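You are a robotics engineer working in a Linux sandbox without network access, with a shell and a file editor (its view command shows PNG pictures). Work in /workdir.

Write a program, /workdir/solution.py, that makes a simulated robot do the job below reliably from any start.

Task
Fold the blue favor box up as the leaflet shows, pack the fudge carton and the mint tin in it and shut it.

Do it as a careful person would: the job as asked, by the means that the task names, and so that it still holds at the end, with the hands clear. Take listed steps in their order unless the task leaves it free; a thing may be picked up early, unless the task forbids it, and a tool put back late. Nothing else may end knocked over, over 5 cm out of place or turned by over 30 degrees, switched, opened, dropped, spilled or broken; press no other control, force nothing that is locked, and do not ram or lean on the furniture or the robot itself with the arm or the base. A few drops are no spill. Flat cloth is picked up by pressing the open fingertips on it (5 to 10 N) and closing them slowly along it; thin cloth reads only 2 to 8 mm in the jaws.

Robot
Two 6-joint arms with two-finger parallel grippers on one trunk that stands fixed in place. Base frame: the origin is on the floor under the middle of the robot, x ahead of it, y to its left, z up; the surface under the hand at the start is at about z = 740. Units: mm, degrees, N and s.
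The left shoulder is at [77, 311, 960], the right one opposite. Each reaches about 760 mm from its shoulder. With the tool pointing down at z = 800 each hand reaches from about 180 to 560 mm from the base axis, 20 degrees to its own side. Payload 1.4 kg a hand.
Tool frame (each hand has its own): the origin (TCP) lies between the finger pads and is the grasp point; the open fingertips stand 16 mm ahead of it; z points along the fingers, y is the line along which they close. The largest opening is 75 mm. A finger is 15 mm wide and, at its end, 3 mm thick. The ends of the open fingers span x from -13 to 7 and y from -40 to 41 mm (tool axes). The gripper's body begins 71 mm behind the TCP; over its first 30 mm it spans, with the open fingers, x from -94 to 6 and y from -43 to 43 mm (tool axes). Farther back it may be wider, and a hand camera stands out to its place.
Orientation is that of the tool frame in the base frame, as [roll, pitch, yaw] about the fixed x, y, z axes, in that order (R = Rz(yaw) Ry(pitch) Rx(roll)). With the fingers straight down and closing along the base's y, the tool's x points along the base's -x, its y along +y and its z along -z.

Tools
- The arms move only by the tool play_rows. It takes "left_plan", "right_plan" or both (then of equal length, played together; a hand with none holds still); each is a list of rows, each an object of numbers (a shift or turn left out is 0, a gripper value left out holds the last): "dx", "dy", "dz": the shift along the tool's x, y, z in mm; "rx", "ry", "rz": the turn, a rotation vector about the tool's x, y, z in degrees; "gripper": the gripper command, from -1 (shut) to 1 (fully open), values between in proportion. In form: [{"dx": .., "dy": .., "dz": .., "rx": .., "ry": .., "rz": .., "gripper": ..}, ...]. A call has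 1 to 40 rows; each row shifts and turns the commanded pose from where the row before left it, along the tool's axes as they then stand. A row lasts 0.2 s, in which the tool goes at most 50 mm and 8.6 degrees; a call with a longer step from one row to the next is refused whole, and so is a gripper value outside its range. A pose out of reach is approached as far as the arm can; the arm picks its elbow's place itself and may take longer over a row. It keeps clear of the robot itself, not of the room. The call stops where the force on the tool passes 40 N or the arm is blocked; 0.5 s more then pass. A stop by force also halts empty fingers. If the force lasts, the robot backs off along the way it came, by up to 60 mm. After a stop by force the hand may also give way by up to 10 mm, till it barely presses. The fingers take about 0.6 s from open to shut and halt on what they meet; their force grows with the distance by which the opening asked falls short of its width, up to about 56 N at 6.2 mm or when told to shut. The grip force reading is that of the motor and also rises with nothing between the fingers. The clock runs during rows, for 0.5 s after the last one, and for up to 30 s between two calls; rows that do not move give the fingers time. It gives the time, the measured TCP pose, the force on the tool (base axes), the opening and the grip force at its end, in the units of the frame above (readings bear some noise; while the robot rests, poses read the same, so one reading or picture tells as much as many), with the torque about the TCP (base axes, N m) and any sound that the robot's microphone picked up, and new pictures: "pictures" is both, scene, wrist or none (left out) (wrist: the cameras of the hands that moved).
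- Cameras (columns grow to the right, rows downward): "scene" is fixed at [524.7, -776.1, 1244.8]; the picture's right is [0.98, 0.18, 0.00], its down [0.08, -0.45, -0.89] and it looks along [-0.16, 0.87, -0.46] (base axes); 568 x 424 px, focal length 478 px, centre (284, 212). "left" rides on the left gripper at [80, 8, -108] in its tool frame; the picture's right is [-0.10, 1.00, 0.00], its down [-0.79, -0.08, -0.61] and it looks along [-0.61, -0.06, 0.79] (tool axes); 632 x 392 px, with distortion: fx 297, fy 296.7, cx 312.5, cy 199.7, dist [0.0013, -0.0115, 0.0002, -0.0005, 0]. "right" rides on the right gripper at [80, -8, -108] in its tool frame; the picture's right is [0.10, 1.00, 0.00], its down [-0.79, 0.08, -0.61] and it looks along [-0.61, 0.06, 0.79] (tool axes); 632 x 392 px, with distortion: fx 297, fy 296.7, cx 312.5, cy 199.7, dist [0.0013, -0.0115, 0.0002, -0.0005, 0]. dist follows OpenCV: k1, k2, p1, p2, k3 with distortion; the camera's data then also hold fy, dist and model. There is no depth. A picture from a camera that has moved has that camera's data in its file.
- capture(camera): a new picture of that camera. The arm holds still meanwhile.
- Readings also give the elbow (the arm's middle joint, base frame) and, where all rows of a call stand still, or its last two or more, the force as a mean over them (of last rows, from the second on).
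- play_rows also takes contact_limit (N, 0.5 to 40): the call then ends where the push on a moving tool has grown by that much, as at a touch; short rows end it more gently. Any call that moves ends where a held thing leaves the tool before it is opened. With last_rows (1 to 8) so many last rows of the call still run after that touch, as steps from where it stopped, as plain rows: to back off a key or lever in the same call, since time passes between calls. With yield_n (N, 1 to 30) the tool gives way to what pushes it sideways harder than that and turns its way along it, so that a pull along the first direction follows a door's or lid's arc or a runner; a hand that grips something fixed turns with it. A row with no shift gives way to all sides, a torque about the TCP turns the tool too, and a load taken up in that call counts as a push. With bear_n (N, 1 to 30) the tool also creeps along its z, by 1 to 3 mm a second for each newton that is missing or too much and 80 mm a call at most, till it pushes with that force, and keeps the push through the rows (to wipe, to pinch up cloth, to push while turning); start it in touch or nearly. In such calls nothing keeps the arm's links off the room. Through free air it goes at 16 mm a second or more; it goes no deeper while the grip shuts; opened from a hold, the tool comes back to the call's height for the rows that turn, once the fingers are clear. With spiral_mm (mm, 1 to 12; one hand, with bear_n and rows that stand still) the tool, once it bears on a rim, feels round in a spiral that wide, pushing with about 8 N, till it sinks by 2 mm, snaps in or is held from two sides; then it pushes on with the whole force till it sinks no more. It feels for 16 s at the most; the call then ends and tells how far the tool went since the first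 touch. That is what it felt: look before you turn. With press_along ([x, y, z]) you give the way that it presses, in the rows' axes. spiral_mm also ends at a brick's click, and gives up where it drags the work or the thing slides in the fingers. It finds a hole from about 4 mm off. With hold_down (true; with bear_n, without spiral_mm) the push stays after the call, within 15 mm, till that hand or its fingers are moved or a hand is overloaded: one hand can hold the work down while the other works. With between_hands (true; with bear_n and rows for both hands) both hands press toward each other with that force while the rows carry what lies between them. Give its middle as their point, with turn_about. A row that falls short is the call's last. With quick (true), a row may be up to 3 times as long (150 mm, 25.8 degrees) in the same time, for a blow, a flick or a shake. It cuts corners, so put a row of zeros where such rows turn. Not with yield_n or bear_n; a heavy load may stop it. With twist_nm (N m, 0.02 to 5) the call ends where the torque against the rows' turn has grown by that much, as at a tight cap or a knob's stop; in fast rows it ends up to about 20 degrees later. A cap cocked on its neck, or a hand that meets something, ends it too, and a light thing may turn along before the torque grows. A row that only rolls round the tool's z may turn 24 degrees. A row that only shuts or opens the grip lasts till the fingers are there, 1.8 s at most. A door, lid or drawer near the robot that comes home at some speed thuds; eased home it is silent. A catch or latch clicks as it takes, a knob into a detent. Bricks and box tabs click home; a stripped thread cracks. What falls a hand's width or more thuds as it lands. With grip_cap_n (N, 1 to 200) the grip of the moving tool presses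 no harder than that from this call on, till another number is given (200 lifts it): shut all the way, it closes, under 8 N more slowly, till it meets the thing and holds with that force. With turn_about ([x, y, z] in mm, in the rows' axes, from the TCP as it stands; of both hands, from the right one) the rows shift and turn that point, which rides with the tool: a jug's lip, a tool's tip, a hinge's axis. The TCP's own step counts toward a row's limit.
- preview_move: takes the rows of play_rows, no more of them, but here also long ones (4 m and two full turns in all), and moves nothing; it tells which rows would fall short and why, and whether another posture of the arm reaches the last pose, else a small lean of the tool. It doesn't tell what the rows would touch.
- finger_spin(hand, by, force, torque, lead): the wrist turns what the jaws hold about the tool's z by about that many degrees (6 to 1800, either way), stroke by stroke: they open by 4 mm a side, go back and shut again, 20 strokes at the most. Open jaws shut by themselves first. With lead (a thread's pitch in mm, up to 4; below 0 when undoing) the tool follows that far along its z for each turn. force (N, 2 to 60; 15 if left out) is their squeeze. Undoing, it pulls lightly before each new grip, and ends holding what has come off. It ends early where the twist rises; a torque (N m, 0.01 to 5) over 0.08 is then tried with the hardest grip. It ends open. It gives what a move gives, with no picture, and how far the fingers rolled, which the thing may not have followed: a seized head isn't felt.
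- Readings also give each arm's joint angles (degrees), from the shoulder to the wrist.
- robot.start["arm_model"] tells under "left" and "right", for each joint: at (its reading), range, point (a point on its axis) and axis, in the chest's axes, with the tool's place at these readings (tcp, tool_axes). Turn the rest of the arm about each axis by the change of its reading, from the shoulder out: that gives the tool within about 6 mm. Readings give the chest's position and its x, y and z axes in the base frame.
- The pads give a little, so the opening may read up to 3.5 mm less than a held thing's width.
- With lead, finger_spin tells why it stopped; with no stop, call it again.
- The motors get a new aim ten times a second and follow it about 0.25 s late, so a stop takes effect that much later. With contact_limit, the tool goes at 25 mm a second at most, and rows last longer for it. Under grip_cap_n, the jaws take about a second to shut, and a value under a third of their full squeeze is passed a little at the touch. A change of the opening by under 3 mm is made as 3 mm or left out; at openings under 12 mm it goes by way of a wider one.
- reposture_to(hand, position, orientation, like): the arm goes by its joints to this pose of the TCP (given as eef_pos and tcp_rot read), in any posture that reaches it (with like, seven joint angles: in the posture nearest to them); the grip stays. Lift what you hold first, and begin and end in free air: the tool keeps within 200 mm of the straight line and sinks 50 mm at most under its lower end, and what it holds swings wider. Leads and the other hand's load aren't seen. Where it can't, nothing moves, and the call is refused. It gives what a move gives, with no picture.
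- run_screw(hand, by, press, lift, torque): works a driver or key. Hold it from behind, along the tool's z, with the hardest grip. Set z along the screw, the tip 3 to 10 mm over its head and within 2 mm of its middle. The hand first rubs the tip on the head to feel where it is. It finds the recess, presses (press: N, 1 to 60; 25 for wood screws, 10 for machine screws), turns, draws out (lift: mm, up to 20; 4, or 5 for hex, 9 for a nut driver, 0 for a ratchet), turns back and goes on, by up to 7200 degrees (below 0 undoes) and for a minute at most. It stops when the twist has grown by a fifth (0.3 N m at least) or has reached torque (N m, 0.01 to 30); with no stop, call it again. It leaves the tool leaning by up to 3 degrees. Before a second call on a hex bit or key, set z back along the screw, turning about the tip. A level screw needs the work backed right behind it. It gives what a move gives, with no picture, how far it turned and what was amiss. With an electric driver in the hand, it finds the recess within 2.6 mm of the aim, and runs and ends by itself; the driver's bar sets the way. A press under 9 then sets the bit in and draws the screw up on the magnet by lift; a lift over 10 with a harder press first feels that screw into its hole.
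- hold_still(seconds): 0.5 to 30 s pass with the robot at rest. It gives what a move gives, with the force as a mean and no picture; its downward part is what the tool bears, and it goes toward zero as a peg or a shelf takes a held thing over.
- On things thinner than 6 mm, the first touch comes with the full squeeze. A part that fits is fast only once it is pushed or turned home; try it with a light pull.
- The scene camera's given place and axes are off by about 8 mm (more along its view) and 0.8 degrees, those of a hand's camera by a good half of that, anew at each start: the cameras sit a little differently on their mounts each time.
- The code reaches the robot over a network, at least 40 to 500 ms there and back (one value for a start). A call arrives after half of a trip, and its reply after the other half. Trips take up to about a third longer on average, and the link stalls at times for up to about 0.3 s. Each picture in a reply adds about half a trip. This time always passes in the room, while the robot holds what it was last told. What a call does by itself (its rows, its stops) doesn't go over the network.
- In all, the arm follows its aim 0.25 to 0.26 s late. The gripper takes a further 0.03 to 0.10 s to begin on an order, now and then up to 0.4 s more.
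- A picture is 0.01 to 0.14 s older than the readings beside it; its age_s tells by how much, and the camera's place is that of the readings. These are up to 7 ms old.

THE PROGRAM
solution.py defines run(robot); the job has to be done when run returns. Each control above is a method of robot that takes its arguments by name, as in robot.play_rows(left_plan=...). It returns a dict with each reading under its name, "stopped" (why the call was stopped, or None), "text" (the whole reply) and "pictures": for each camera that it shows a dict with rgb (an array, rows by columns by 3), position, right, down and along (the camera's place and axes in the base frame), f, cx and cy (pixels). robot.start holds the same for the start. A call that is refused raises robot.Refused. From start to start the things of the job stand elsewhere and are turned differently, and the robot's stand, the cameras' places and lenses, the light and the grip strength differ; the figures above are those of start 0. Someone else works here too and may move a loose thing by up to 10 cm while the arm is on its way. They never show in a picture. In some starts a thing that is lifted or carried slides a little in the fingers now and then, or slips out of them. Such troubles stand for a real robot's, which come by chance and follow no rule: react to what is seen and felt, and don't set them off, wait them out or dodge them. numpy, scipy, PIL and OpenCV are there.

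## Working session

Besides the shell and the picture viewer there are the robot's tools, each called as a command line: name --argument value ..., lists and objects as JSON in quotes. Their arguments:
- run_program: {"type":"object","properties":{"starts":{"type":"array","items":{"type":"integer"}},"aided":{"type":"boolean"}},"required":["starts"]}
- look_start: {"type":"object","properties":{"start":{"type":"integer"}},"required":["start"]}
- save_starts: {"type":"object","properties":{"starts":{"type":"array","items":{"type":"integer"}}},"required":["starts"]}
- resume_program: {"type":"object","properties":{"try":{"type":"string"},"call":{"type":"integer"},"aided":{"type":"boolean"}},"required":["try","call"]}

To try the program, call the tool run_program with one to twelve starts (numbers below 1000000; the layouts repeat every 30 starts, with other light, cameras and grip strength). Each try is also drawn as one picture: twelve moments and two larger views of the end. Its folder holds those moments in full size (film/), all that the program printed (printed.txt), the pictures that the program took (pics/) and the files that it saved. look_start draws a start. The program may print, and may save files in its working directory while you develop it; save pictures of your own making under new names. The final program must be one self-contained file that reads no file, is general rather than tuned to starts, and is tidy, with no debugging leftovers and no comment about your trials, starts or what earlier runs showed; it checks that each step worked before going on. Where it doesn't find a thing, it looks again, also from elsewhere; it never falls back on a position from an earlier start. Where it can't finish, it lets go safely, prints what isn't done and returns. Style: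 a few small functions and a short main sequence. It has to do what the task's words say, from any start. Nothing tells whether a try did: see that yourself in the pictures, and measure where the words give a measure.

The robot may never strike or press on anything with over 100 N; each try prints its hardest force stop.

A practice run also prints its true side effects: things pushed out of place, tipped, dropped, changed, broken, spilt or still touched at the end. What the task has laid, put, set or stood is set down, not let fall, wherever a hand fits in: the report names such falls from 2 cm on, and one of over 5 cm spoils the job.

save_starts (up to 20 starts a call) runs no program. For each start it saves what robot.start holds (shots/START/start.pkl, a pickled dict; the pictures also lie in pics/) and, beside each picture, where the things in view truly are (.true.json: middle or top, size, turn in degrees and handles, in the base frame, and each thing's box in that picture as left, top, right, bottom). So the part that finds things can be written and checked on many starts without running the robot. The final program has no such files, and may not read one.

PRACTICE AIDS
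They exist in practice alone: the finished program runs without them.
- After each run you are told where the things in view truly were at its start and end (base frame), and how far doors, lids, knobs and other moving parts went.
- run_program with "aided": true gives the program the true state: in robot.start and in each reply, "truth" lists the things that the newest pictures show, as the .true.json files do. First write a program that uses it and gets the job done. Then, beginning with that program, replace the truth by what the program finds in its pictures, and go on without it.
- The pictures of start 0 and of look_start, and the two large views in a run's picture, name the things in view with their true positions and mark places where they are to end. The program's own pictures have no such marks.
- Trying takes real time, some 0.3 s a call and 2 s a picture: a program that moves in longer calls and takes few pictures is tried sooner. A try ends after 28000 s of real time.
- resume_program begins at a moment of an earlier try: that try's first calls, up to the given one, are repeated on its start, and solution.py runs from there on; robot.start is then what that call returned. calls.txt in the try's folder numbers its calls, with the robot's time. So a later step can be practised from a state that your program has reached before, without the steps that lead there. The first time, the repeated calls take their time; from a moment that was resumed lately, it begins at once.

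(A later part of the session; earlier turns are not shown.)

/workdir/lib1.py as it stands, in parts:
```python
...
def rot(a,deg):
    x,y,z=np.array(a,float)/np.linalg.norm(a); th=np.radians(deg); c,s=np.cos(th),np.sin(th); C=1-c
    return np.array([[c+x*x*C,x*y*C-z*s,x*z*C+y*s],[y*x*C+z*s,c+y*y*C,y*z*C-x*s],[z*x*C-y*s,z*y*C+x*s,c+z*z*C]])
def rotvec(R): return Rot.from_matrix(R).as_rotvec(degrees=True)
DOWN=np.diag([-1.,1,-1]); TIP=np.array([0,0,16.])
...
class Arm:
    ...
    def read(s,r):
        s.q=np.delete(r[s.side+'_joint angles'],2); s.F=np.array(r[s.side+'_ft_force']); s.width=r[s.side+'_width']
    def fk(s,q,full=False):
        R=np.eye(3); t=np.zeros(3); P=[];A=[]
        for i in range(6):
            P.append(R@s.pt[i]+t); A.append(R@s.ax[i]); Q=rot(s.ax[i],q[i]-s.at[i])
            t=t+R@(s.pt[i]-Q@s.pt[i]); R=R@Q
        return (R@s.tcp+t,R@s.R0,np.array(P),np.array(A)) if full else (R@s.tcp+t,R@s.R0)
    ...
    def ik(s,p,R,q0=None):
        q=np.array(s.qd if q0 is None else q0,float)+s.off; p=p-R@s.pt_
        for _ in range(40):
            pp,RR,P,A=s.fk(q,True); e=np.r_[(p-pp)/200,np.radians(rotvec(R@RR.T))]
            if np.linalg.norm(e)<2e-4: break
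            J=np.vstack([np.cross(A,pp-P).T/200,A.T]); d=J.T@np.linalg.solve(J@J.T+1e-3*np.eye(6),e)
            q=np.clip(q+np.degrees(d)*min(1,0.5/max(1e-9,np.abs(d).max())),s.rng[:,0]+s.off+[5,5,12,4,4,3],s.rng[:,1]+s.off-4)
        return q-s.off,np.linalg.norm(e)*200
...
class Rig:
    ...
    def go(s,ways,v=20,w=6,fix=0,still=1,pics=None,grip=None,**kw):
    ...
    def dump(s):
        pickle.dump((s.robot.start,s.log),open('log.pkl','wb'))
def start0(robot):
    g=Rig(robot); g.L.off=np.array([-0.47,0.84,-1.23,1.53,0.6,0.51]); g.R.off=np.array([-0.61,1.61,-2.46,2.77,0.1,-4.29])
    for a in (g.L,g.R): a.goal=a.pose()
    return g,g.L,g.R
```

View /workdir/start0/pics/000_scene.png

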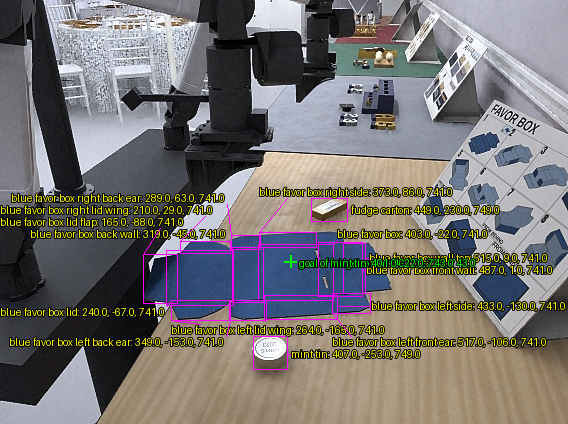

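View /workdir/start0/pics/000_right.png

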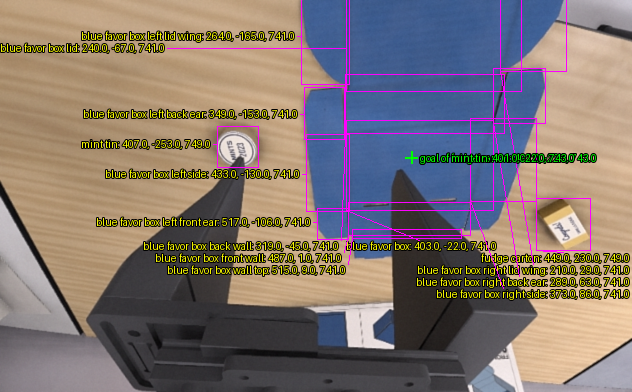

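```bash
cd /workdir && ls runs runs/025_start0 runs/025_start0/film && sed -n '/^def run/,$p' runs/025_start0/solution.py && cat runs/025_start0/log.txt && cat runs/023_start0/log.txt && cat mont.py
```

```text
runs:
003_start0
004_start0
005_start0
006_start0
007_start0
008_start0
009_start0
010_start0
011_start0
012_start0
013_start0
014_start0
015_start0
016_start0
017_start0
018_start0
019_start0
020_start0
021_start0
022_start0
023_start0
024_start0
025_start0
026_start0

runs/025_start0:
calls.txt
film
film.png
log.pkl
log.txt
pics
printed.txt
solution.py

runs/025_start0/film:
00_0s.png
01_17s.png
02_30s.png
03_53s.png
04_73s.png
05_121s.png
06_133s.png
07_225s.png
08_243s.png
09_290s.png
10_358s.png
11_415s.png
def run(robot):
    g,L,R=start0(robot)
    c,B=g.frame(); W=lambda u,v,z:c+B@[u,v,z]
    N=['right side','left side']; S=[L,R]
    RL=B@rot(X,-35)@DOWN; RR=lambda t:B@rot(Z,5)@rot(X,t)@rot(Y,3)@DOWN
    R.use([-6,-22,16])
    arc=lambda a,r=51.3:W(0,-86.5-r*np.cos(np.radians(a)),r*np.sin(np.radians(a)))
    def frc(a,n):
        t=2+min(3,a/7); a=np.radians(a); return B@[0,n*np.cos(a)+t*np.sin(a),t*np.cos(a)-n*np.sin(a)]
    g.go({L:[(W(0,50,100),RL),(W(0,50,25),RL)],R:[(W(0,-155,100),RR(6)),(W(0,-155,25),RR(6))]},v=40,w=8,grip={L:0,R:44})
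    g.go({L:[(W(0,50,4),RL),(W(0,50,4),RL,-14*Z)],R:[(W(0,-155,0),RR(6),-2*Z)]},v=8); g.say('down',S,N)
    g.go({R:[(arc(0),RR(6),-2*Z+B@Y*2),(arc(0),RR(6),-2*Z+B@Y*9)]},v=5); g.say('in',S,N)
    for a in (8,16,24,32,40,48,56):
        g.go({R:[(arc(a),RR(6-a*.45),frc(a,9))]},v=10,still=0); g.say(f'arc {a}',S,N)
    g.go({R:[(arc(56,55),RR(-15)),(arc(56,80),RR(0))]},v=10,pics='both'); g.say('off',S,N)
    g.last=robot.hold_still(seconds=3); g.say('3s',S,N)
    g.go({L:[(W(0,50,4),RL),(W(0,70,70),RL),(W(0,280,120),RL)]},v=20); g.say('Loff',S,N)
    R.use([0,0,0])
    def at(a,r,t=None):
        t=90-a if t is None else t
        return (W(0,-86.5-r*np.cos(np.radians(a)),1.5+r*np.sin(np.radians(a))),B@rot(X,t)@DOWN)
    for top,hold in ((90,5),(90,15),(90,40),(90,90),(120,0),(120,30),(120,90)):
        c,B=g.frame(); a0=g.truth()['left side']['now']; t=min(50,90-a0)
        g.go({R:[at(a0,85,t),at(a0,38,t)]},v=10,grip={R:30}); 
        g.go({R:[at(a0,38,t)]},grip={R:0},still=3); 
        g.go({R:[at(a,38) for a in np.linspace(a0+10,top,8)]},still=2); g.say(f'top {top} tilt {np.degrees(np.arctan2(*(B.T@R.pose()[1][:,2])[1:]*[1,-1])):.1f} tq {g.last["right_wrist_torque"]@B}',[R],N)
        for i in range(0,hold,30): g.last=robot.hold_still(seconds=min(30,hold-i))
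        g.say(f'held {hold} '+str(g.last['time']),[R],N)
        back=top*.75
        g.go({R:[at(a,38) for a in np.linspace(top,back,5)]},still=1); 
        g.go({R:[at(back,38)]},grip={R:60},still=3); g.go({R:[at(back,85)]},pics='scene'); g.say('free',[R],N)
    g.last=robot.hold_still(seconds=20); g.say('20s',[R],N)
    g.dump()
down l[-9.2 57.3 -0.1] F[ 1.  2. 20.] r[   0.6 -153.1   -3.6] F[1. 1. 6.] box404,-24,741,105,0 rs=0.1 ls=0.0
in l[-9.1 57.8 -0.6] F[-1.  5. 21.] r[   3.2 -132.2   -2.7] F[ -6. -10.   4.] box404,-24,741,105,0 rs=0.1 ls=-0.0
arc 8 l[-9.4 57.6 -0.4] F[-1.  4. 20.] r[   2.4 -132.2    5.8] F[ 2. -9. -5.] box404,-24,741,105,0 rs=0.1 ls=6.8
arc 16 l[-9.7 57.9 -0.5] F[-2.  3. 20.] r[   2.9 -131.    10.3] F[  0. -11.  -4.] box404,-24,741,105,0 rs=0.1 ls=11.1
arc 24 l[-9.7 57.9 -0.5] F[-1.  3. 19.] r[   2.7 -129.3   14.3] F[  1. -11.  -4.] box404,-24,741,105,0 rs=0.1 ls=16.0
arc 32 l[-9.7 57.9 -0.5] F[-1.  3. 19.] r[   3.3 -125.9   23.2] F[ -1. -10.  -2.] box404,-24,741,105,0 rs=0.1 ls=27.4
arc 40 l[-9.9 57.7 -0.4] F[-0.  4. 20.] r[   2.6 -119.4   30.5] F[ -6. -12.   3.] box404,-24,741,105,0 rs=0.1 ls=40.0
arc 48 l[-9.6 57.5 -0.2] F[-2.  3. 18.] r[   1.6 -109.4   38.7] F[ -7. -11.   7.] box404,-24,741,105,0 rs=0.1 ls=55.9
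arc 56 l[-9.6 57.4 -0.2] F[-2.  3. 19.] r[   1.5 -100.8   44. ] F[ -8. -10.   7.] box404,-24,741,105,0 rs=0.1 ls=67.6
off l[-9.2 57.7 -0. ] F[-1.  4. 20.] r[   1.7 -131.1   60.7] F[ 8.  2. -1.] box404,-24,741,105,0 rs=0.1 ls=32.2
3s l[-9.2 57.7 -0. ] F[-1.  4. 20.] r[   1.7 -131.1   60.7] F[ 8.  2. -1.] box404,-24,741,105,0 rs=0.1 ls=32.2
Loff l[ -4.8 281.8 120. ] F[ 0. -1. -4.] r[   0.4 -130.4   60.8] F[ 6.  2. -1.] box404,-24,741,105,0 rs=0.1 ls=32.2
top 90 tilt 1.6 tq [ 0.2 -0.1  0.1] r[  3.2 -88.8  40.8] F[-7. -1.  1.] box399,-17,742,106,1 rs=0.5 ls=87.4
held 5 40.1 r[  3.2 -88.8  40.8] F[-7. -1.  1.] box399,-17,742,106,1 rs=0.5 ls=87.7
free r[   2.3 -122.    77. ] F[ 1.  0. -2.] box399,-22,742,106,0 rs=0.5 ls=49.5
top 90 tilt 0.9 tq [ 0.2 -0.1  0.1] r[  0.8 -87.6  39.9] F[-8. -1.  1.] box395,-17,742,107,0 rs=0.5 ls=88.1
held 15 68.1 r[  0.8 -87.6  39.9] F[-8. -1.  1.] box395,-17,742,107,0 rs=0.5 ls=88.4
free r[   4.  -122.3   75.1] F[-1.  0. -3.] box396,-20,742,106,0 rs=0.5 ls=51.0
top 90 tilt 0.8 tq [ 0.2 -0.1  0.1] r[ -1.4 -87.4  39.3] F[-7. -1.  1.] box396,-14,742,107,0 rs=0.8 ls=88.0
held 40 121.4 r[ -2.4 -87.1  39.3] F[-7. -1.  1.] box397,-14,742,107,0 rs=0.7 ls=88.7
free r[  -0.4 -120.2   78.6] F[-0. -0. -3.] box397,-19,742,106,0 rs=0.7 ls=51.3
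top 90 tilt 1.0 tq [ 0.2 -0.1  0.1] r[  0.  -88.5  39.6] F[-7. -2.  0.] box396,-12,742,106,0 rs=0.7 ls=87.9
held 90 225.3 r[ -1.9 -88.   39.6] F[-7. -2.  0.] box398,-12,742,106,0 rs=0.7 ls=88.9
free r[  -0.9 -119.1   76.5] F[-1. -1. -3.] box399,-17,742,106,0 rs=0.7 ls=51.4
top 120 tilt -29.1 tq [ 0.2 -0.   0. ] r[ -3.5 -66.5  34.5] F[-9. -5.  2.] box403,-12,742,106,0 rs=0.9 ls=118.1
held 0 238.9 r[ -3.5 -66.5  34.5] F[-9. -5.  2.] box403,-12,742,106,0 rs=0.9 ls=118.1
free r[ -0.  -88.5  81.1] F[-0. -0. -3.] box398,-15,742,106,0 rs=0.8 ls=61.5
top 120 tilt -29.1 tq [ 0.2 -0.   0.1] r[ -3.7 -65.7  34.4] F[-10.  -5.   2.] box402,-11,742,106,0 rs=0.8 ls=118.4
held 30 283.9 r[ -3.7 -65.7  34.4] F[-10.  -5.   2.] box402,-11,741,106,0 rs=0.8 ls=118.9
free r[  0.8 -84.5  83.7] F[-0.  0. -3.] box399,-17,742,106,0 rs=0.8 ls=70.2
top 120 tilt -29.2 tq [ 0.2 -0.   0. ] r[ -1.7 -66.3  35.5] F[-8. -4.  1.] box401,-13,742,106,0 rs=0.8 ls=118.5
held 90 388.5 r[ -1.7 -66.3  35.5] F[-8. -4.  1.] box401,-13,741,106,0 rs=0.7 ls=119.4
free r[  2.  -85.7  82.2] F[-1.  0. -3.] box398,-19,742,106,0 rs=0.7 ls=70.5
20s r[  2.  -85.7  82.2] F[-1.  0. -3.] box398,-19,742,106,0 rs=0.7 ls=70.5
down l[-6.4 55.2 -0.2] F[ 1.  2. 20.] r[   1.4 -154.3   -3.3] F[1. 1. 6.] box403,-23,741,105,0 rs=0.0 ls=0.0
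in l[-6.6 55.5 -0.2] F[ 0.  2. 19.] r[   3.  -132.8   -2.6] F[-3. -8.  4.] box403,-23,741,105,0 rs=0.1 ls=-0.0
arc 8 l[-6.6 55.5 -0.2] F[ 1.  1. 20.] r[   2.8 -132.8    5.4] F[ 0. -9. -4.] box403,-23,741,105,0 rs=0.1 ls=5.4
arc 16 l[-6.8 55.4  0. ] F[-1.  3. 19.] r[   2.6 -131.2   10.5] F[ -0. -11.  -3.] box403,-23,741,105,0 rs=0.1 ls=11.9
arc 24 l[-6.8 55.4  0. ] F[-1.  4. 18.] r[   2.5 -129.9   13.7] F[  0. -10.  -4.] box403,-23,741,105,0 rs=0.1 ls=15.7
arc 32 l[-6.8 55.4  0. ] F[-0.  3. 19.] r[   2.9 -126.    22.3] F[ -0. -10.  -2.] box403,-23,741,105,0 rs=0.1 ls=26.9
arc 40 l[-6.8 55.4  0. ] F[-1.  2. 19.] r[   2.  -118.3   31.9] F[ -7. -11.   4.] box403,-23,741,105,0 rs=0.1 ls=42.8
arc 48 l[-7.1 55.6 -0.7] F[-1.  4. 19.] r[   2.  -111.9   37.6] F[ -7. -11.   5.] box403,-23,741,105,0 rs=0.1 ls=52.4
arc 56 l[-7.3 55.5 -0.5] F[-2.  2. 18.] r[   1.7 -102.6   43.5] F[ -8. -10.   7.] box403,-23,741,105,0 rs=0.1 ls=65.2
off l[-6.7 55.9 -0.5] F[-1.  3. 20.] r[   1.5 -131.5   59.7] F[ 7.  2. -2.] box403,-23,741,105,0 rs=0.1 ls=30.7
3s l[-6.7 55.9 -0.5] F[-1.  3. 20.] r[   1.5 -131.5   59.7] F[ 7.  2. -2.] box403,-23,741,105,0 rs=0.1 ls=30.7
Loff l[-4.3 72.3 67.8] F[ 3. -3. -2.] r[  -0.4 -131.8   59.6] F[ 4.  2. -2.] box403,-23,741,105,0 rs=0.1 ls=30.7
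import sys,cv2,numpy as np
# usage: mont.py out cols scale files...
out,cols,sc=sys.argv[1],int(sys.argv[2]),float(sys.argv[3])
ims=[]
for f in sys.argv[4:]:
    im=cv2.imread(f)
    if im is None: continue
    im=cv2.resize(im,None,fx=sc,fy=sc,interpolation=cv2.INTER_CUBIC if sc>1 else cv2.INTER_AREA)
    cv2.putText(im,f.split('/')[-1][:-4],(3,12),0,0.45,(0,255,255),1)
    ims.append(im)
H=max(i.shape[0] for i in ims);W=max(i.shape[1] for i in ims)
rows=(len(ims)+cols-1)//cols
M=np.zeros((rows*H,cols*W,3),np.uint8)
for k,im in enumerate(ims): M[k//cols*H:k//cols*H+im.shape[0],k%cols*W:k%cols*W+im.shape[1]]=im
cv2.imwrite(out,M)
```

```bash
cd /workdir && grep -l preview runs/*/solution.py; f=$(grep -l preview runs/*/solution.py | tail -1); sed -n '/^def run/,$p' $f; cut -c1-400 $(dirname $f)/log.txt | head -12
python3 - <<'E'
import json,glob,pickle,numpy as np
for i in range(0,30,3):
    st=pickle.load(open(f'shots/{i}/start.pkl','rb'))
    T={}
    for f in glob.glob(f'shots/{i}/pics/*.true.json'):
        d=json.load(open(f)); d=d if isinstance(d,list) else d.get('things',d)
        for t in d: T[t['name']]=t
    print(i,st['chest position'],[(n,T[n].get('centre'),T[n].get('yaw')) for n in T if 'favor box ' not in n])
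print(st['arm_model'])
E
```

```text
runs/003_start0/solution.py
runs/019_start0/solution.py
def run(robot):
    g,L,R=start0(robot)
    def W_(t): open('log.txt','a').write(t+'\n')
    S={L:1,R:-1}
    for yaw,tilt in ((0,0),(0,30),(0,-10),(90,0),(-90,0)):
        Rf=lambda s:rot(X,-s*tilt)@rot(Z,s*yaw)@DOWN
        g.go({a:[([380,s*190,800],Rf(s))] for a,s in S.items()},v=40,w=8,grip={L:0,R:0})
        P={a.side+'_plan':[dict(zip(('dx','dy','dz'),map(float,a.cmd[1].T@[0,-s*10,0])))]*19 for a,s in S.items()}
        r=robot.preview_move(**P); W_(f'--- {yaw} {tilt} '+str(list(r.keys()))+r['text'][:700])
    Rf=lambda s:DOWN
    g.go({a:[([380,s*190,800],Rf(s))] for a,s in S.items()},v=40,w=8)
    for d in range(150,30,-15):
        g.go({a:[([380,s*d,800],Rf(s))] for a,s in S.items()},v=5,w=8); W_(f"{d} {L.pose()[0]} {R.pose()[0]} {L.F} {R.F} {g.last['text'].splitlines()[-1]}")
        if g.last['stopped']: break
    g.dump()
--- 0 0 ['stopped', 'text', 'every row is in reach', 'pictures']every row is in reach
--- 0 30 ['stopped', 'text', 'every row is in reach', 'pictures']every row is in reach
--- 0 -10 ['stopped', 'text', 'every row is in reach', 'pictures']every row is in reach
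--- 90 0 ['stopped', 'text', 'left hand would fall short', 'right hand would fall short', 'pictures']left hand would fall short: row 11, 12, 13, 14, 15, 16, 17, 18, 19 (row 11: joint 6 at its end (1 is at the shoulder); short by 9.0 mm and 0.0 degrees; no clear posture reaches the last pose from here; it does with the tool turned by [-21.0, 21.0, -2.0] degrees about the base axes)
right hand would fall short: row 8, 9, 10, 11, 12, 13, 14, 15, 16, 17, 18, 19 (row 8: joint 6 at its end (1 is at the shoulder); short by 12.0 mm and 0.0 degrees; no clear posture reaches the last pose from here)
--- -90 0 ['stopped', 'text', 'left hand would fall short', 'pictures']left hand would fall short: row 7 (row 7: the arm would meet the other arm; short by 7.0 mm and 0.0 degrees; no clear posture reaches the last pose from here; it does with the tool turned by [-11.0, -10.0, 0.0] degrees about the base axes)
150 [380.5 148.9 797.9] [ 378.8 -148.8  799.8] [-5.4  2.2  0.7] [-6.3 -3.7  1. ] chest axes: [[1.0, 0.0, 0.0], [0.0, 1.0, 0.0], [0.0, 0.0, 1.0]]
135 [380.1 133.9 798.9] [ 378.4 -133.1  799.3] [-5.4  3.3  0.1] [-6.1 -3.5  0. ] chest axes: [[1.0, 0.0, 0.0], [0.0, 1.0, 0.0], [0.0, 0.0, 1.0]]
120 [379.6 119.3 798.1] [ 378.  -118.2  799.2] [-5.3  3.3  0.7] [-5.8 -4.3  0.3] chest axes: [[1.0, 0.0, 0.0], [0.0, 1.0, 0.0], [0.0, 0.0, 1.0]]
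105 [379.5 103.  800. ] [ 378.8 -104.1  800.7] [-5.9  3.6  1. ] [-5.6 -3.9 -0.7] chest axes: [[1.0, 0.0, 0.0], [0.0, 1.0, 0.0], [0.0, 0.0, 1.0]]
90 [380.8  87.2 800.1] [378.3 -87.6 801. ] [-4.6  3.5  0.7] [-6.1 -2.9  0. ] chest axes: [[1.0, 0.0, 0.0], [0.0, 1.0, 0.0], [0.0, 0.0, 1.0]]
STOP stopped in row 4 (left hand): the arm was blocked (arm near the other arm); the commanded pose is now the measured one
0 [-0.1, -0.0, 959.9] [('blue favor box', [403.0, -22.0, 741.0], 106.0), ('fudge carton', [449.0, 230.0, 749.0], -125.0), ('mint tin', [407.0, -253.0, 749.0], -165.0)]
3 [0.1, 0.2, 960.1] [('blue favor box', [499.0, 109.0, 741.0], -162.0), ('fudge carton', [491.0, 451.0, 749.0], 168.0), ('mint tin', [437.0, -222.0, 749.0], 112.0)]
6 [0.0, 0.1, 960.1] [('blue favor box', [452.0, -58.0, 741.0], -90.0), ('fudge carton', [496.0, 172.0, 749.0], -12.0), ('mint tin', [470.0, -261.0, 749.0], 165.0)]
9 [-0.0, -0.0, 960.1] [('blue favor box', [537.0, 53.0, 741.0], 43.0), ('fudge carton', [595.0, 251.0, 749.0], -165.0), ('mint tin', [402.0, -112.0, 749.0], 85.0)]
12 [0.1, -0.0, 960.1] [('blue favor box', [319.0, -27.0, 741.0], -84.0), ('fudge carton', [300.0, 165.0, 749.0], -170.0), ('mint tin', [465.0, -220.0, 749.0], -120.0)]
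15 [0.0, 0.2, 959.9] [('blue favor box', [364.0, 48.0, 741.0], -87.0), ('fudge carton', [456.0, 378.0, 749.0], 118.0), ('mint tin', [474.0, -160.0, 749.0], 130.0), ('three-shaped numeral', [399.0, 944.0, 748.0], -83.0)]
18 [-0.1, -0.0, 960.0] [('blue favor box', [447.0, -149.0, 741.0], -41.0), ('fudge carton', [430.0, 136.0, 749.0], -81.0), ('mint tin', [350.0, -424.0, 749.0], 179.0)]
21 [0.1, -0.0, 960.0] [('blue favor box', [372.0, -105.0, 741.0], 16.0), ('fudge carton', [462.0, 191.0, 749.0], 29.0), ('mint tin', [380.0, -440.0, 749.0], -63.0)]
24 [-0.1, -0.0, 960.0] [('blue favor box', [419.0, -89.0, 741.0], -107.0), ('fudge carton', [453.0, 126.0, 749.0], 150.0), ('mint tin', [429.0, -415.0, 749.0], 37.0)]
27 [-0.1, -0.1, 959.8] [('blue favor box', [508.0, -181.0, 741.0], -14.0), ('fudge carton', [382.0, 238.0, 749.0], 67.0), ('mint tin', [406.0, -452.0, 749.0], 121.0)]
{'left': {'at': [48.75, 25.5, 0.0, 79.19, 74.27, 90.7, 47.75], 'range': [[-148.0, 173.0], [-88.0, 118.0], [0.0, 0.0], [2.0, 175.0], [-88.0, 88.0], [2.0, 178.0], [-118.0, 118.0]], 'point': [[60.0, 300.0, -40.9], [73.2, 284.9, 0.0], [73.2, 284.9, 0.0], [148.1, 199.5, 238.3], [314.4, 9.9, 234.2], [341.4, -20.8, 160.9], [316.1, 8.7, 124.9]], 'axis': [[0.0, 0.0, -1.0], [0.7518, 0.6594, 0.0], [0.0, 0.0, 0.0], [0.7518, 0.6594, 0.0], [0.7518, 0.6594, 0.0], [0.6593, -0.7517, 0.0181], [-0.0211, 0.0056, 0.9998]], 'slides': [False, False, False, False, False, False, False], 'tcp': [274.8, 8.7, -7.0], 'tool_axes': [[-0.9996, 0.0173, -0.0212], [0.0174, 0.9998, -0.0052], [0.0211, -0.0056, -0.9998]]}, 'right': {'at': [11.6, 7.48, 0.0, 103.41, 68.34, 88.89, 11.34], 'range': [[-148.0, 173.0], [-88.0, 118.0], [0.0, 0.0], [2.0, 175.0], [-88.0, 88.0], [2.0, 178.0], [-118.0, 118.0]], 'point': [[60.0, -300.0, -40.9], [79.6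, -296.0, 0.0], [79.6, -296.0, 0.0], [113.2, -289.0, 261.8], [358.4, -238.7, 230.5], [398.1, -230.6, 157.0], [359.7, -237.8, 121.2]], 'axis': [[0.0, 0.0, 1.0], [-0.2011, 0.9796, 0.0], [0.0, 0.0, 0.0], [-0.2011, 0.9796, 0.0], [-0.2011, 0.9796, 0.0], [-0.9795, -0.2011, -0.0135], [0.0093, 0.0217, -0.9997]], 'slides': [False, False, False, False, False, False, False], 'tcp': [317.0, -235.1, -10.2], 'tool_axes': [[-0.9999, -0.0046, -0.0094], [-0.0048, 0.9998, 0.0216], [0.0093, 0.0217, -0.9997]]}}
```

```bash
cd /workdir && cat > body.py <<'E'
import re
def run(robot):
    g,L,R=start0(robot); rng=np.random.default_rng(1); out=[]
    g.go({R:[([330,-300,860],DOWN)]},v=40,w=8,grip={R:40})
    for RL,wl in ((rot(X,-35)@DOWN,0),(DOWN,0),(rot(X,-30)@rot(Z,-70)@DOWN,0),(rot(X,-30)@rot(Z,50)@DOWN,75)):
        pl=np.array([360,20,800.])
        g.go({L:[(pl,RL)]},v=40,w=8,grip={L:wl},still=3)
        k=0
        while k<60:
            Q=rot(X,rng.uniform(-25,45))@rot(Y,rng.uniform(-25,10))@rot(Z,rng.uniform(-100,100))@DOWN
            p=pl+[rng.uniform(-90,70),-250,rng.uniform(-30,70)]
            q,e=R.ik(p+Q@TIP,Q); q2,e2=R.ik(p+Q@TIP+[0,170,0],Q,q)
            if e>.5 or e2>.5: continue
            k+=1
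            p0,R0=R.cmd
            rows=[dict(zip(('dx','dy','dz','rx','ry','rz'),map(float,np.r_[R0.T@(p-p0),rotvec(R0.T@Q)])))]+[dict(zip(('dx','dy','dz'),map(float,Q.T@[0,8,0])))]*39
            r=robot.preview_move(right_plan=rows)
            out.append((L.q.copy(),L.cmd,wl,p,Q,r['text']))
    pickle.dump(out,open('kc.pkl','wb')); g.dump()
E
cat lib1.py body.py > solution.py
```

```text
(no output)
```

run_program --starts '[0]' --aided true

```text
start 0: the program ran to its end; ended at 38 s after 245 calls; force stops 0; side effects: none; picture: runs/027_start0/film.png
truly, at the start (base frame, mm): blue favor box middle [403.0, -22.0, 741.0], turned 106.0 degrees; fudge carton middle [449.0, 230.0, 749.0], turned -125.0 degrees; blue favor box inside top [401.0, -22.0, 743.0], turned 106.0 degrees; mint tin middle [407.0, -253.0, 749.0], turned -165.0 degrees; blue favor box left lid wing middle [264.0, -165.0, 741.0], turned to 0.0 degrees (shut 90.0, open 0.0); blue favor box left back ear middle [349.0, -153.0, 741.0], turned to 0.0 degrees (shut 90.0, open 0.0); blue favor box lid middle [240.0, -67.0, 741.0], turned to -0.0 degrees (shut 90.0, open 0.0); blue favor box back wall middle [319.0, -45.0, 741.0], turned to -0.0 degrees (shut 90.0, open 0.0); blue favor box left side middle [433.0, -130.0, 741.0], turned to -0.0 degrees (shut 90.0, open 0.0); blue favor box lid flap middle [165.0, -88.0, 741.0], turned to -0.0 degrees (shut 90.0, open 0.0); blue favor box right lid wing middle [210.0, 29.0, 741.0], turned to 0.0 degrees (shut 90.0, open 0.0); blue favor box left front ear middle [517.0, -106.0, 741.0], turned to -0.0 degrees (shut 90.0, open 0.0); blue favor box right back ear middle [289.0, 63.0, 741.0], turned to 0.0 degrees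 (shut 90.0, open 0.0); blue favor box front wall middle [487.0, 1.0, 741.0], turned to -0.0 degrees (shut 90.0, open 0.0); blue favor box right side middle [373.0, 86.0, 741.0], turned to -0.0 degrees (shut 90.0, open 0.0); blue favor box wall top middle [515.0, 9.0, 741.0], turned to -0.0 degrees (shut 90.0, open 0.0)
truly, at the end (base frame, mm): blue favor box middle [403.0, -22.0, 741.0], turned 106.0 degrees; fudge carton middle [449.0, 230.0, 749.0], turned -125.0 degrees; blue favor box inside top [401.0, -22.0, 743.0], turned 106.0 degrees; mint tin middle [407.0, -253.0, 749.0], turned -165.0 degrees; blue favor box right side middle [373.0, 86.0, 741.0], turned to -0.0 degrees (shut 90.0, open 0.0); blue favor box back wall middle [319.0, -45.0, 741.0], turned to -0.0 degrees (shut 90.0, open 0.0); blue favor box right front ear middle [457.0, 109.0, 741.0], turned to -0.0 degrees (shut 90.0, open 0.0); blue favor box front wall middle [487.0, 1.0, 741.0], turned to -0.0 degrees (shut 90.0, open 0.0); blue favor box right lid wing middle [210.0, 29.0, 741.0], turned to 0.0 degrees (shut 90.0, open 0.0); blue favor box lid middle [240.0, -67.0, 741.0], turned to -0.0 degrees (shut 90.0, open 0.0); blue favor box wall top middle [515.0, 9.0, 741.0], turned to -0.0 degrees (shut 90.0, open 0.0); blue favor box left back ear middle [349.0, -153.0, 741.0], turned to 0.0 degrees (shut 90.0, open 0.0); blue favor box left side middle [433.0, -130.0, 741.0], turned to -0.0 degrees (shut 90.0, open 0.0); blue favor box left lid wing middle [264.0, -165.0, 741.0], turned to 0.0 degrees (shut 90.0, open 0.0); blue favor box inner wall middle [542.0, 17.0, 741.0], turned to -0.0 degrees (shut 90.0, open 0.0); blue favor box left front ear middle [517.0, -106.0, 741.0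], turned to -0.0 degrees (shut 90.0, open 0.0)
truly, parts that move: blue favor box left lid wing turns from 90 (shut) to 0 (open) degrees: 0 at the start, 0 to 0 on the way, 0 at the end; blue favor box left back ear turns from 90 (shut) to 0 (open) degrees: 0 at the start, 0 to 0 on the way, 0 at the end; blue favor box lid turns from 90 (shut) to 0 (open) degrees: -0 at the start, -0 to -0 on the way, -0 at the end; blue favor box back wall turns from 90 (shut) to 0 (open) degrees: -0 at the start, -0 to -0 on the way, -0 at the end; blue favor box left side turns from 90 (shut) to 0 (open) degrees: -0 at the start, -0 to -0 on the way, -0 at the end; blue favor box lid flap turns from 90 (shut) to 0 (open) degrees: -0 at the start, -0 to -0 on the way, -0 at the end; blue favor box right lid wing turns from 90 (shut) to 0 (open) degrees: 0 at the start, 0 to 0 on the way, 0 at the end; blue favor box left front ear turns from 90 (shut) to 0 (open) degrees: -0 at the start, -0 to -0 on the way, -0 at the end
```

```bash
cd /workdir && d=$(ls -d runs/*|tail -1); python3 - <<E
import pickle,re,collections
o=pickle.load(open('$d/kc.pkl','rb'))
C=collections.Counter()
for x in o:
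    m=re.search(r'\(row (\d+): ([^;]*); short by ([\d.]+)',x[5]); C[m.group(2) if m else x[5][:40]]+=1
print(C)
for x in o[:12]: print(re.sub(r'row [\d, ]{8,}','',x[5])[:170])
E
```

```text
Counter({'the arm would meet the other arm': 205, 'every row is in reach': 29, 'joint 4 at its end (1 is at the shoulder)': 3, 'joint 6 at its end (1 is at the shoulder)': 2, "the arm would meet the robot's body": 1})
right hand would fall short: (row 31: the arm would meet the other arm; short by 6.0 mm and 0.0 degrees; no clear posture reaches the last pose from here; it does with th
right hand would fall short: (row 31: the arm would meet the other arm; short by 8.0 mm and 0.0 degrees; no clear posture reaches the last pose from here; it does with th
right hand would fall short: row 40 (row 40: the arm would meet the other arm; short by 6.0 mm and 0.0 degrees; no clear posture reaches the last pose from here; it does 
right hand would fall short: (row 38: the arm would meet the other arm; short by 6.0 mm and 0.0 degrees; no clear posture reaches the last pose from here; it does with th
right hand would fall short: (row 37: the arm would meet the other arm; short by 7.0 mm and 0.0 degrees; no clear posture reaches the last pose from here; it does with th
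every row is in reach
right hand would fall short: (row 33: the arm would meet the other arm; short by 10.0 mm and 0.0 degrees; no clear posture reaches the last pose from here)
every row is in reach
right hand would fall short: (row 34: the arm would meet the other arm; short by 4.0 mm and 0.0 degrees; no clear posture reaches the last pose from here; it does with th
right hand would fall short: (row 31: the arm would meet the other arm; short by 10.0 mm and 0.0 degrees; no clear posture reaches the last pose from here; it does with t
every row is in reach
right hand would fall short: (row 26: the arm would meet the other arm; short by 12.0 mm and 0.0 degrees; no clear posture reaches the last pose from here)
```

```bash
cd /workdir && cat > kc.py <<'E'
import pickle,re,types
exec(open('lib1.py').read())
from scipy.optimize import least_squares
o=pickle.load(open('runs/027_start0/kc.pkl','rb')); st,_=pickle.load(open('runs/027_start0/log.pkl','rb'))
rb=types.SimpleNamespace(start=st); L=Arm(rb,'left'); R=Arm(rb,'right')
D=[]
for ql,cmd,wl,p,Q,t in o:
    m=re.search(r'\(row (\d+): the arm would meet the other arm; short by ([\d.]+)',t)
    if m and int(m.group(1))>1:
        pr=p+[0,8*(int(m.group(1))-1)-float(m.group(2)),0]; D.append((L.fk(ql),(pr,Q),wl))
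print(len(D))
# mean separation per left pose
def seg(a0,a1,b0,b1,ra,rb_):
    t=np.linspace(0,1,12)[:,None]; A=a0+t*(a1-a0); B=b0+t*(b1-b0)
    return (np.linalg.norm(A[:,None]-B[None],axis=2)-ra-rb_).min()
PL=np.array([d[0][0] for d in D]);RLm=np.array([d[0][1] for d in D]);PR=np.array([d[1][0] for d in D]);RRm=np.array([d[1][1] for d in D])
def gap(S):
    A=PL[:,None]+np.einsum('nij,kj->nki',RLm,S[:,:3]); B=PR[:,None]+np.einsum('nij,kj->nki',RRm,S[:,:3]*[1,-1,1])
    return (np.linalg.norm(A[:,:,None]-B[:,None],axis=3)-S[:,3][:,None]-S[:,3][None]).reshape(len(D),-1).min(1)
if __name__=='__main__':
    rng=np.random.default_rng(0); best=None
    for k in range(30):
        S0=np.array([[0,0,-10,25],[-20,0,-50,40],[-40,25,-90,50],[-40,-25,-90,50],[70,0,-110,40],[-40,0,-140,60],[-44,0,-200,60.]])+rng.normal(0,8,(7,4))
        s=least_squares(lambda x:np.r_[gap(x.reshape(-1,4)),(x-S0.ravel())/30],S0.ravel(),loss='soft_l1',f_scale=3)
        if best is None or s.cost<best.cost: best=s
    S=best.x.reshape(-1,4); print(S); r=gap(S); print(np.percentile(r,[0,5,25,50,75,95,100]))
    for i in range(0,len(D),8): print(D[i][2],D[i][1][0]-D[i][0][0],D[i][0][1][:,2].round(2),D[i][1][1][:,2].round(2),round(r[i]))
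E
python3 kc.py
```

```text
205
[[  21.7   18.4  -58.8    0.8]
 [  -4.    -7.7  -47.2   10.2]
 [ -72.2   40.9  -92.5   27.9]
 [ -33.1  -56.4  -87.1   11.7]
 [  60.3   12.5  -75.8   18.1]
 [ -94.4  -65.5  -61.6    5. ]
 [ -53.1   -7.4 -194.7   67.2]]
[-19.4 -13.3  -4.    0.2   3.9  11.6  27.8]
0 [ 64.9 -16.6 -12.7] [ 0.  -0.6 -0.8] [-0.1  0.2 -1. ] 6
0 [ 28.3 -62.6  39.7] [ 0.  -0.6 -0.8] [ 0.4 -0.1 -0.9] 11
0 [ 19.5 -73.6   1.8] [ 0.  -0.6 -0.8] [ 0.2 -0.3 -0.9] 5
0 [-26.   36.4  -5.7] [ 0.  -0.6 -0.8] [ 0.2  0.5 -0.9] -12
0 [ 22.7  37.4 -28.2] [ 0.  -0.6 -0.8] [ 0.4  0.3 -0.9] -4
0 [ 47.1  30.4 -38.3] [ 0.  -0.6 -0.8] [-0.1  0.3 -0.9] -10
0 [ 43.7 -94.5  47.1] [ 0. -0. -1.] [ 0.4  0.5 -0.8] -1
0 [-41.8 -59.5  25.8] [ 0. -0. -1.] [-0.1  0.7 -0.7] -1
0 [  50.6 -152.5  -23.2] [ 0. -0. -1.] [ 0.2  0.2 -1. ] 14
0 [   3.5 -100.5   32.4] [ 0. -0. -1.] [-0.1  0.  -1. ] 7
0 [ -65.5 -136.5  -12.7] [ 0. -0. -1.] [ 0.1 -0.  -1. ] -7
0 [  39.6 -143.5   -9.4] [ 0. -0. -1.] [-0.  -0.1 -1. ] -19
0 [ -15.2 -177.5   12.7] [ 0. -0. -1.] [ 0.1 -0.2 -1. ] -4
0 [-18.  -74.3  47.7] [ 0.  -0.5 -0.9] [ 0.1  0.2 -1. ] 6
0 [ -34.  -183.3   -7. ] [ 0.  -0.5 -0.9] [-0.1 -0.2 -1. ] 4
0 [ -25.3 -143.3   44.8] [ 0.  -0.5 -0.9] [-0.1 -0.  -1. ] 14
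0 [ -32.6 -172.3  -37.1] [ 0.  -0.5 -0.9] [ 0.4 -0.1 -0.9] 4
0 [ 50.3 -70.3 -10.4] [ 0.  -0.5 -0.9] [ 0.2  0.4 -0.9] -7
0 [ 38.6 -30.3 -35.5] [ 0.  -0.5 -0.9] [ 0.1  0.1 -1. ] 1
0 [-52.9 -39.3  -9.1] [ 0.  -0.5 -0.9] [ 0.1  0.3 -0.9] -10
75 [ 3.2 -8.7  4.1] [ 0.  -0.5 -0.9] [-0.1  0.2 -1. ] 6
75 [ 20.6 -91.7  18.7] [ 0.  -0.5 -0.9] [ 0.1 -0.2 -1. ] 3
75 [-59.2 -88.7   1.9] [ 0.  -0.5 -0.9] [-0.1 -0.1 -1. ] 2
75 [-74.8 -11.7  48.7] [ 0.  -0.5 -0.9] [-0.2  0.1 -1. ] 0
75 [22.7  9.3 43.1] [ 0.  -0.5 -0.9] [-0.1  0.3 -0.9] -12
75 [-56.5   4.3   7.3] [ 0.  -0.5 -0.9] [ 0.1  0.  -1. ] 1
```

```bash
cd /workdir && cat > kc.py <<'E'
import pickle,re,types
exec(open('lib1.py').read())
from scipy.optimize import least_squares
o=pickle.load(open('runs/027_start0/kc.pkl','rb')); st,_=pickle.load(open('runs/027_start0/log.pkl','rb'))
rb=types.SimpleNamespace(start=st); L=Arm(rb,'left'); R=Arm(rb,'right'); R.pt_=np.zeros(3)
D=[]
for ql,cmd,wl,p,Q,t in o:
    m=re.search(r'\(row (\d+): the arm would meet the other arm; short by ([\d.]+)',t)
    if m and int(m.group(1))>1:
        pr=p+[0,8*(int(m.group(1))-1)-4,0]; q,e=R.ik(pr,Q,[20,40,80,70,90,20]); D.append((L.fk(ql,True),R.fk(q,True),wl))
f=lambda k,j:np.array([d[k][j] for d in D])
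G=[[f(k,j) for j in range(4)] for k in (0,1)]
def balls(k,x):
    p,Rm,P,A=G[k]; S=x[:20].reshape(5,4); T=np.r_[S,S[:3]*[1,-1,1,1]]
    C=p[:,None]+np.einsum('nij,kj->nki',Rm,T[:,:3]*[1,1-2*k,1]); r=T[:,3]
    E=np.stack([P[:,3],P[:,4]+A[:,4]*x[22],P[:,4]+A[:,4]*x[23],(P[:,3]+P[:,4])/2],1)
    return np.concatenate([C,E],1),np.r_[r,x[20],x[21],x[24],x[25]]
def gap(x):
    A,ra=balls(0,x); B,rb_=balls(1,x)
    return (np.linalg.norm(A[:,:,None]-B[:,None],axis=3)-ra[:,None]-rb_[None]).reshape(len(D),-1).min(1)
rng=np.random.default_rng(0); best=None
for k in range(25):
    x0=np.r_[np.array([[-70,25,-90,28],[-20,25,-90,28],[-15,10,-35,15],[80,8,-112,30],[-44,0,-140,45.]]).ravel(),40,40,0,-30,35,35]+rng.normal(0,5,26)
    s=least_squares(lambda x:np.r_[gap(x),(x-x0)/10],x0,loss='soft_l1',f_scale=3)
    if best is None or s.cost<best.cost: best=s
print(best.x[:20].reshape(5,4),best.x[20:]); r=gap(best.x); print(np.percentile(r,[0,5,25,50,75,95,100]))
p,Rm,P,A=[g[0] for g in G[0]]; print((P-p)@Rm)
E
python3 kc.py
```

```text
[[ -95.5   34.3  -82.5    6.7]
 [ -28.8   43.3  -73.5    9.6]
 [ -22.1  -10.5  -25.7    8.4]
 [  91.     6.8 -128.5   12.2]
 [ -37.5   -1.2 -154.2   27. ]] [ 49.2  33.3  30.9 -27.7  34.7  30.1]
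[-14.5  -7.8  -2.8  -0.2   3.4   9.4  17.6]
[[ 299.8  152.  -253.6]
 [ 280.8  120.8 -280.8]
 [ 144.1  -60.2 -415.8]
 [ -23.9  -32.4 -229.7]
 [ -77.6  -20.9 -166.3]
 [ -44.    -0.  -130.9]]
```

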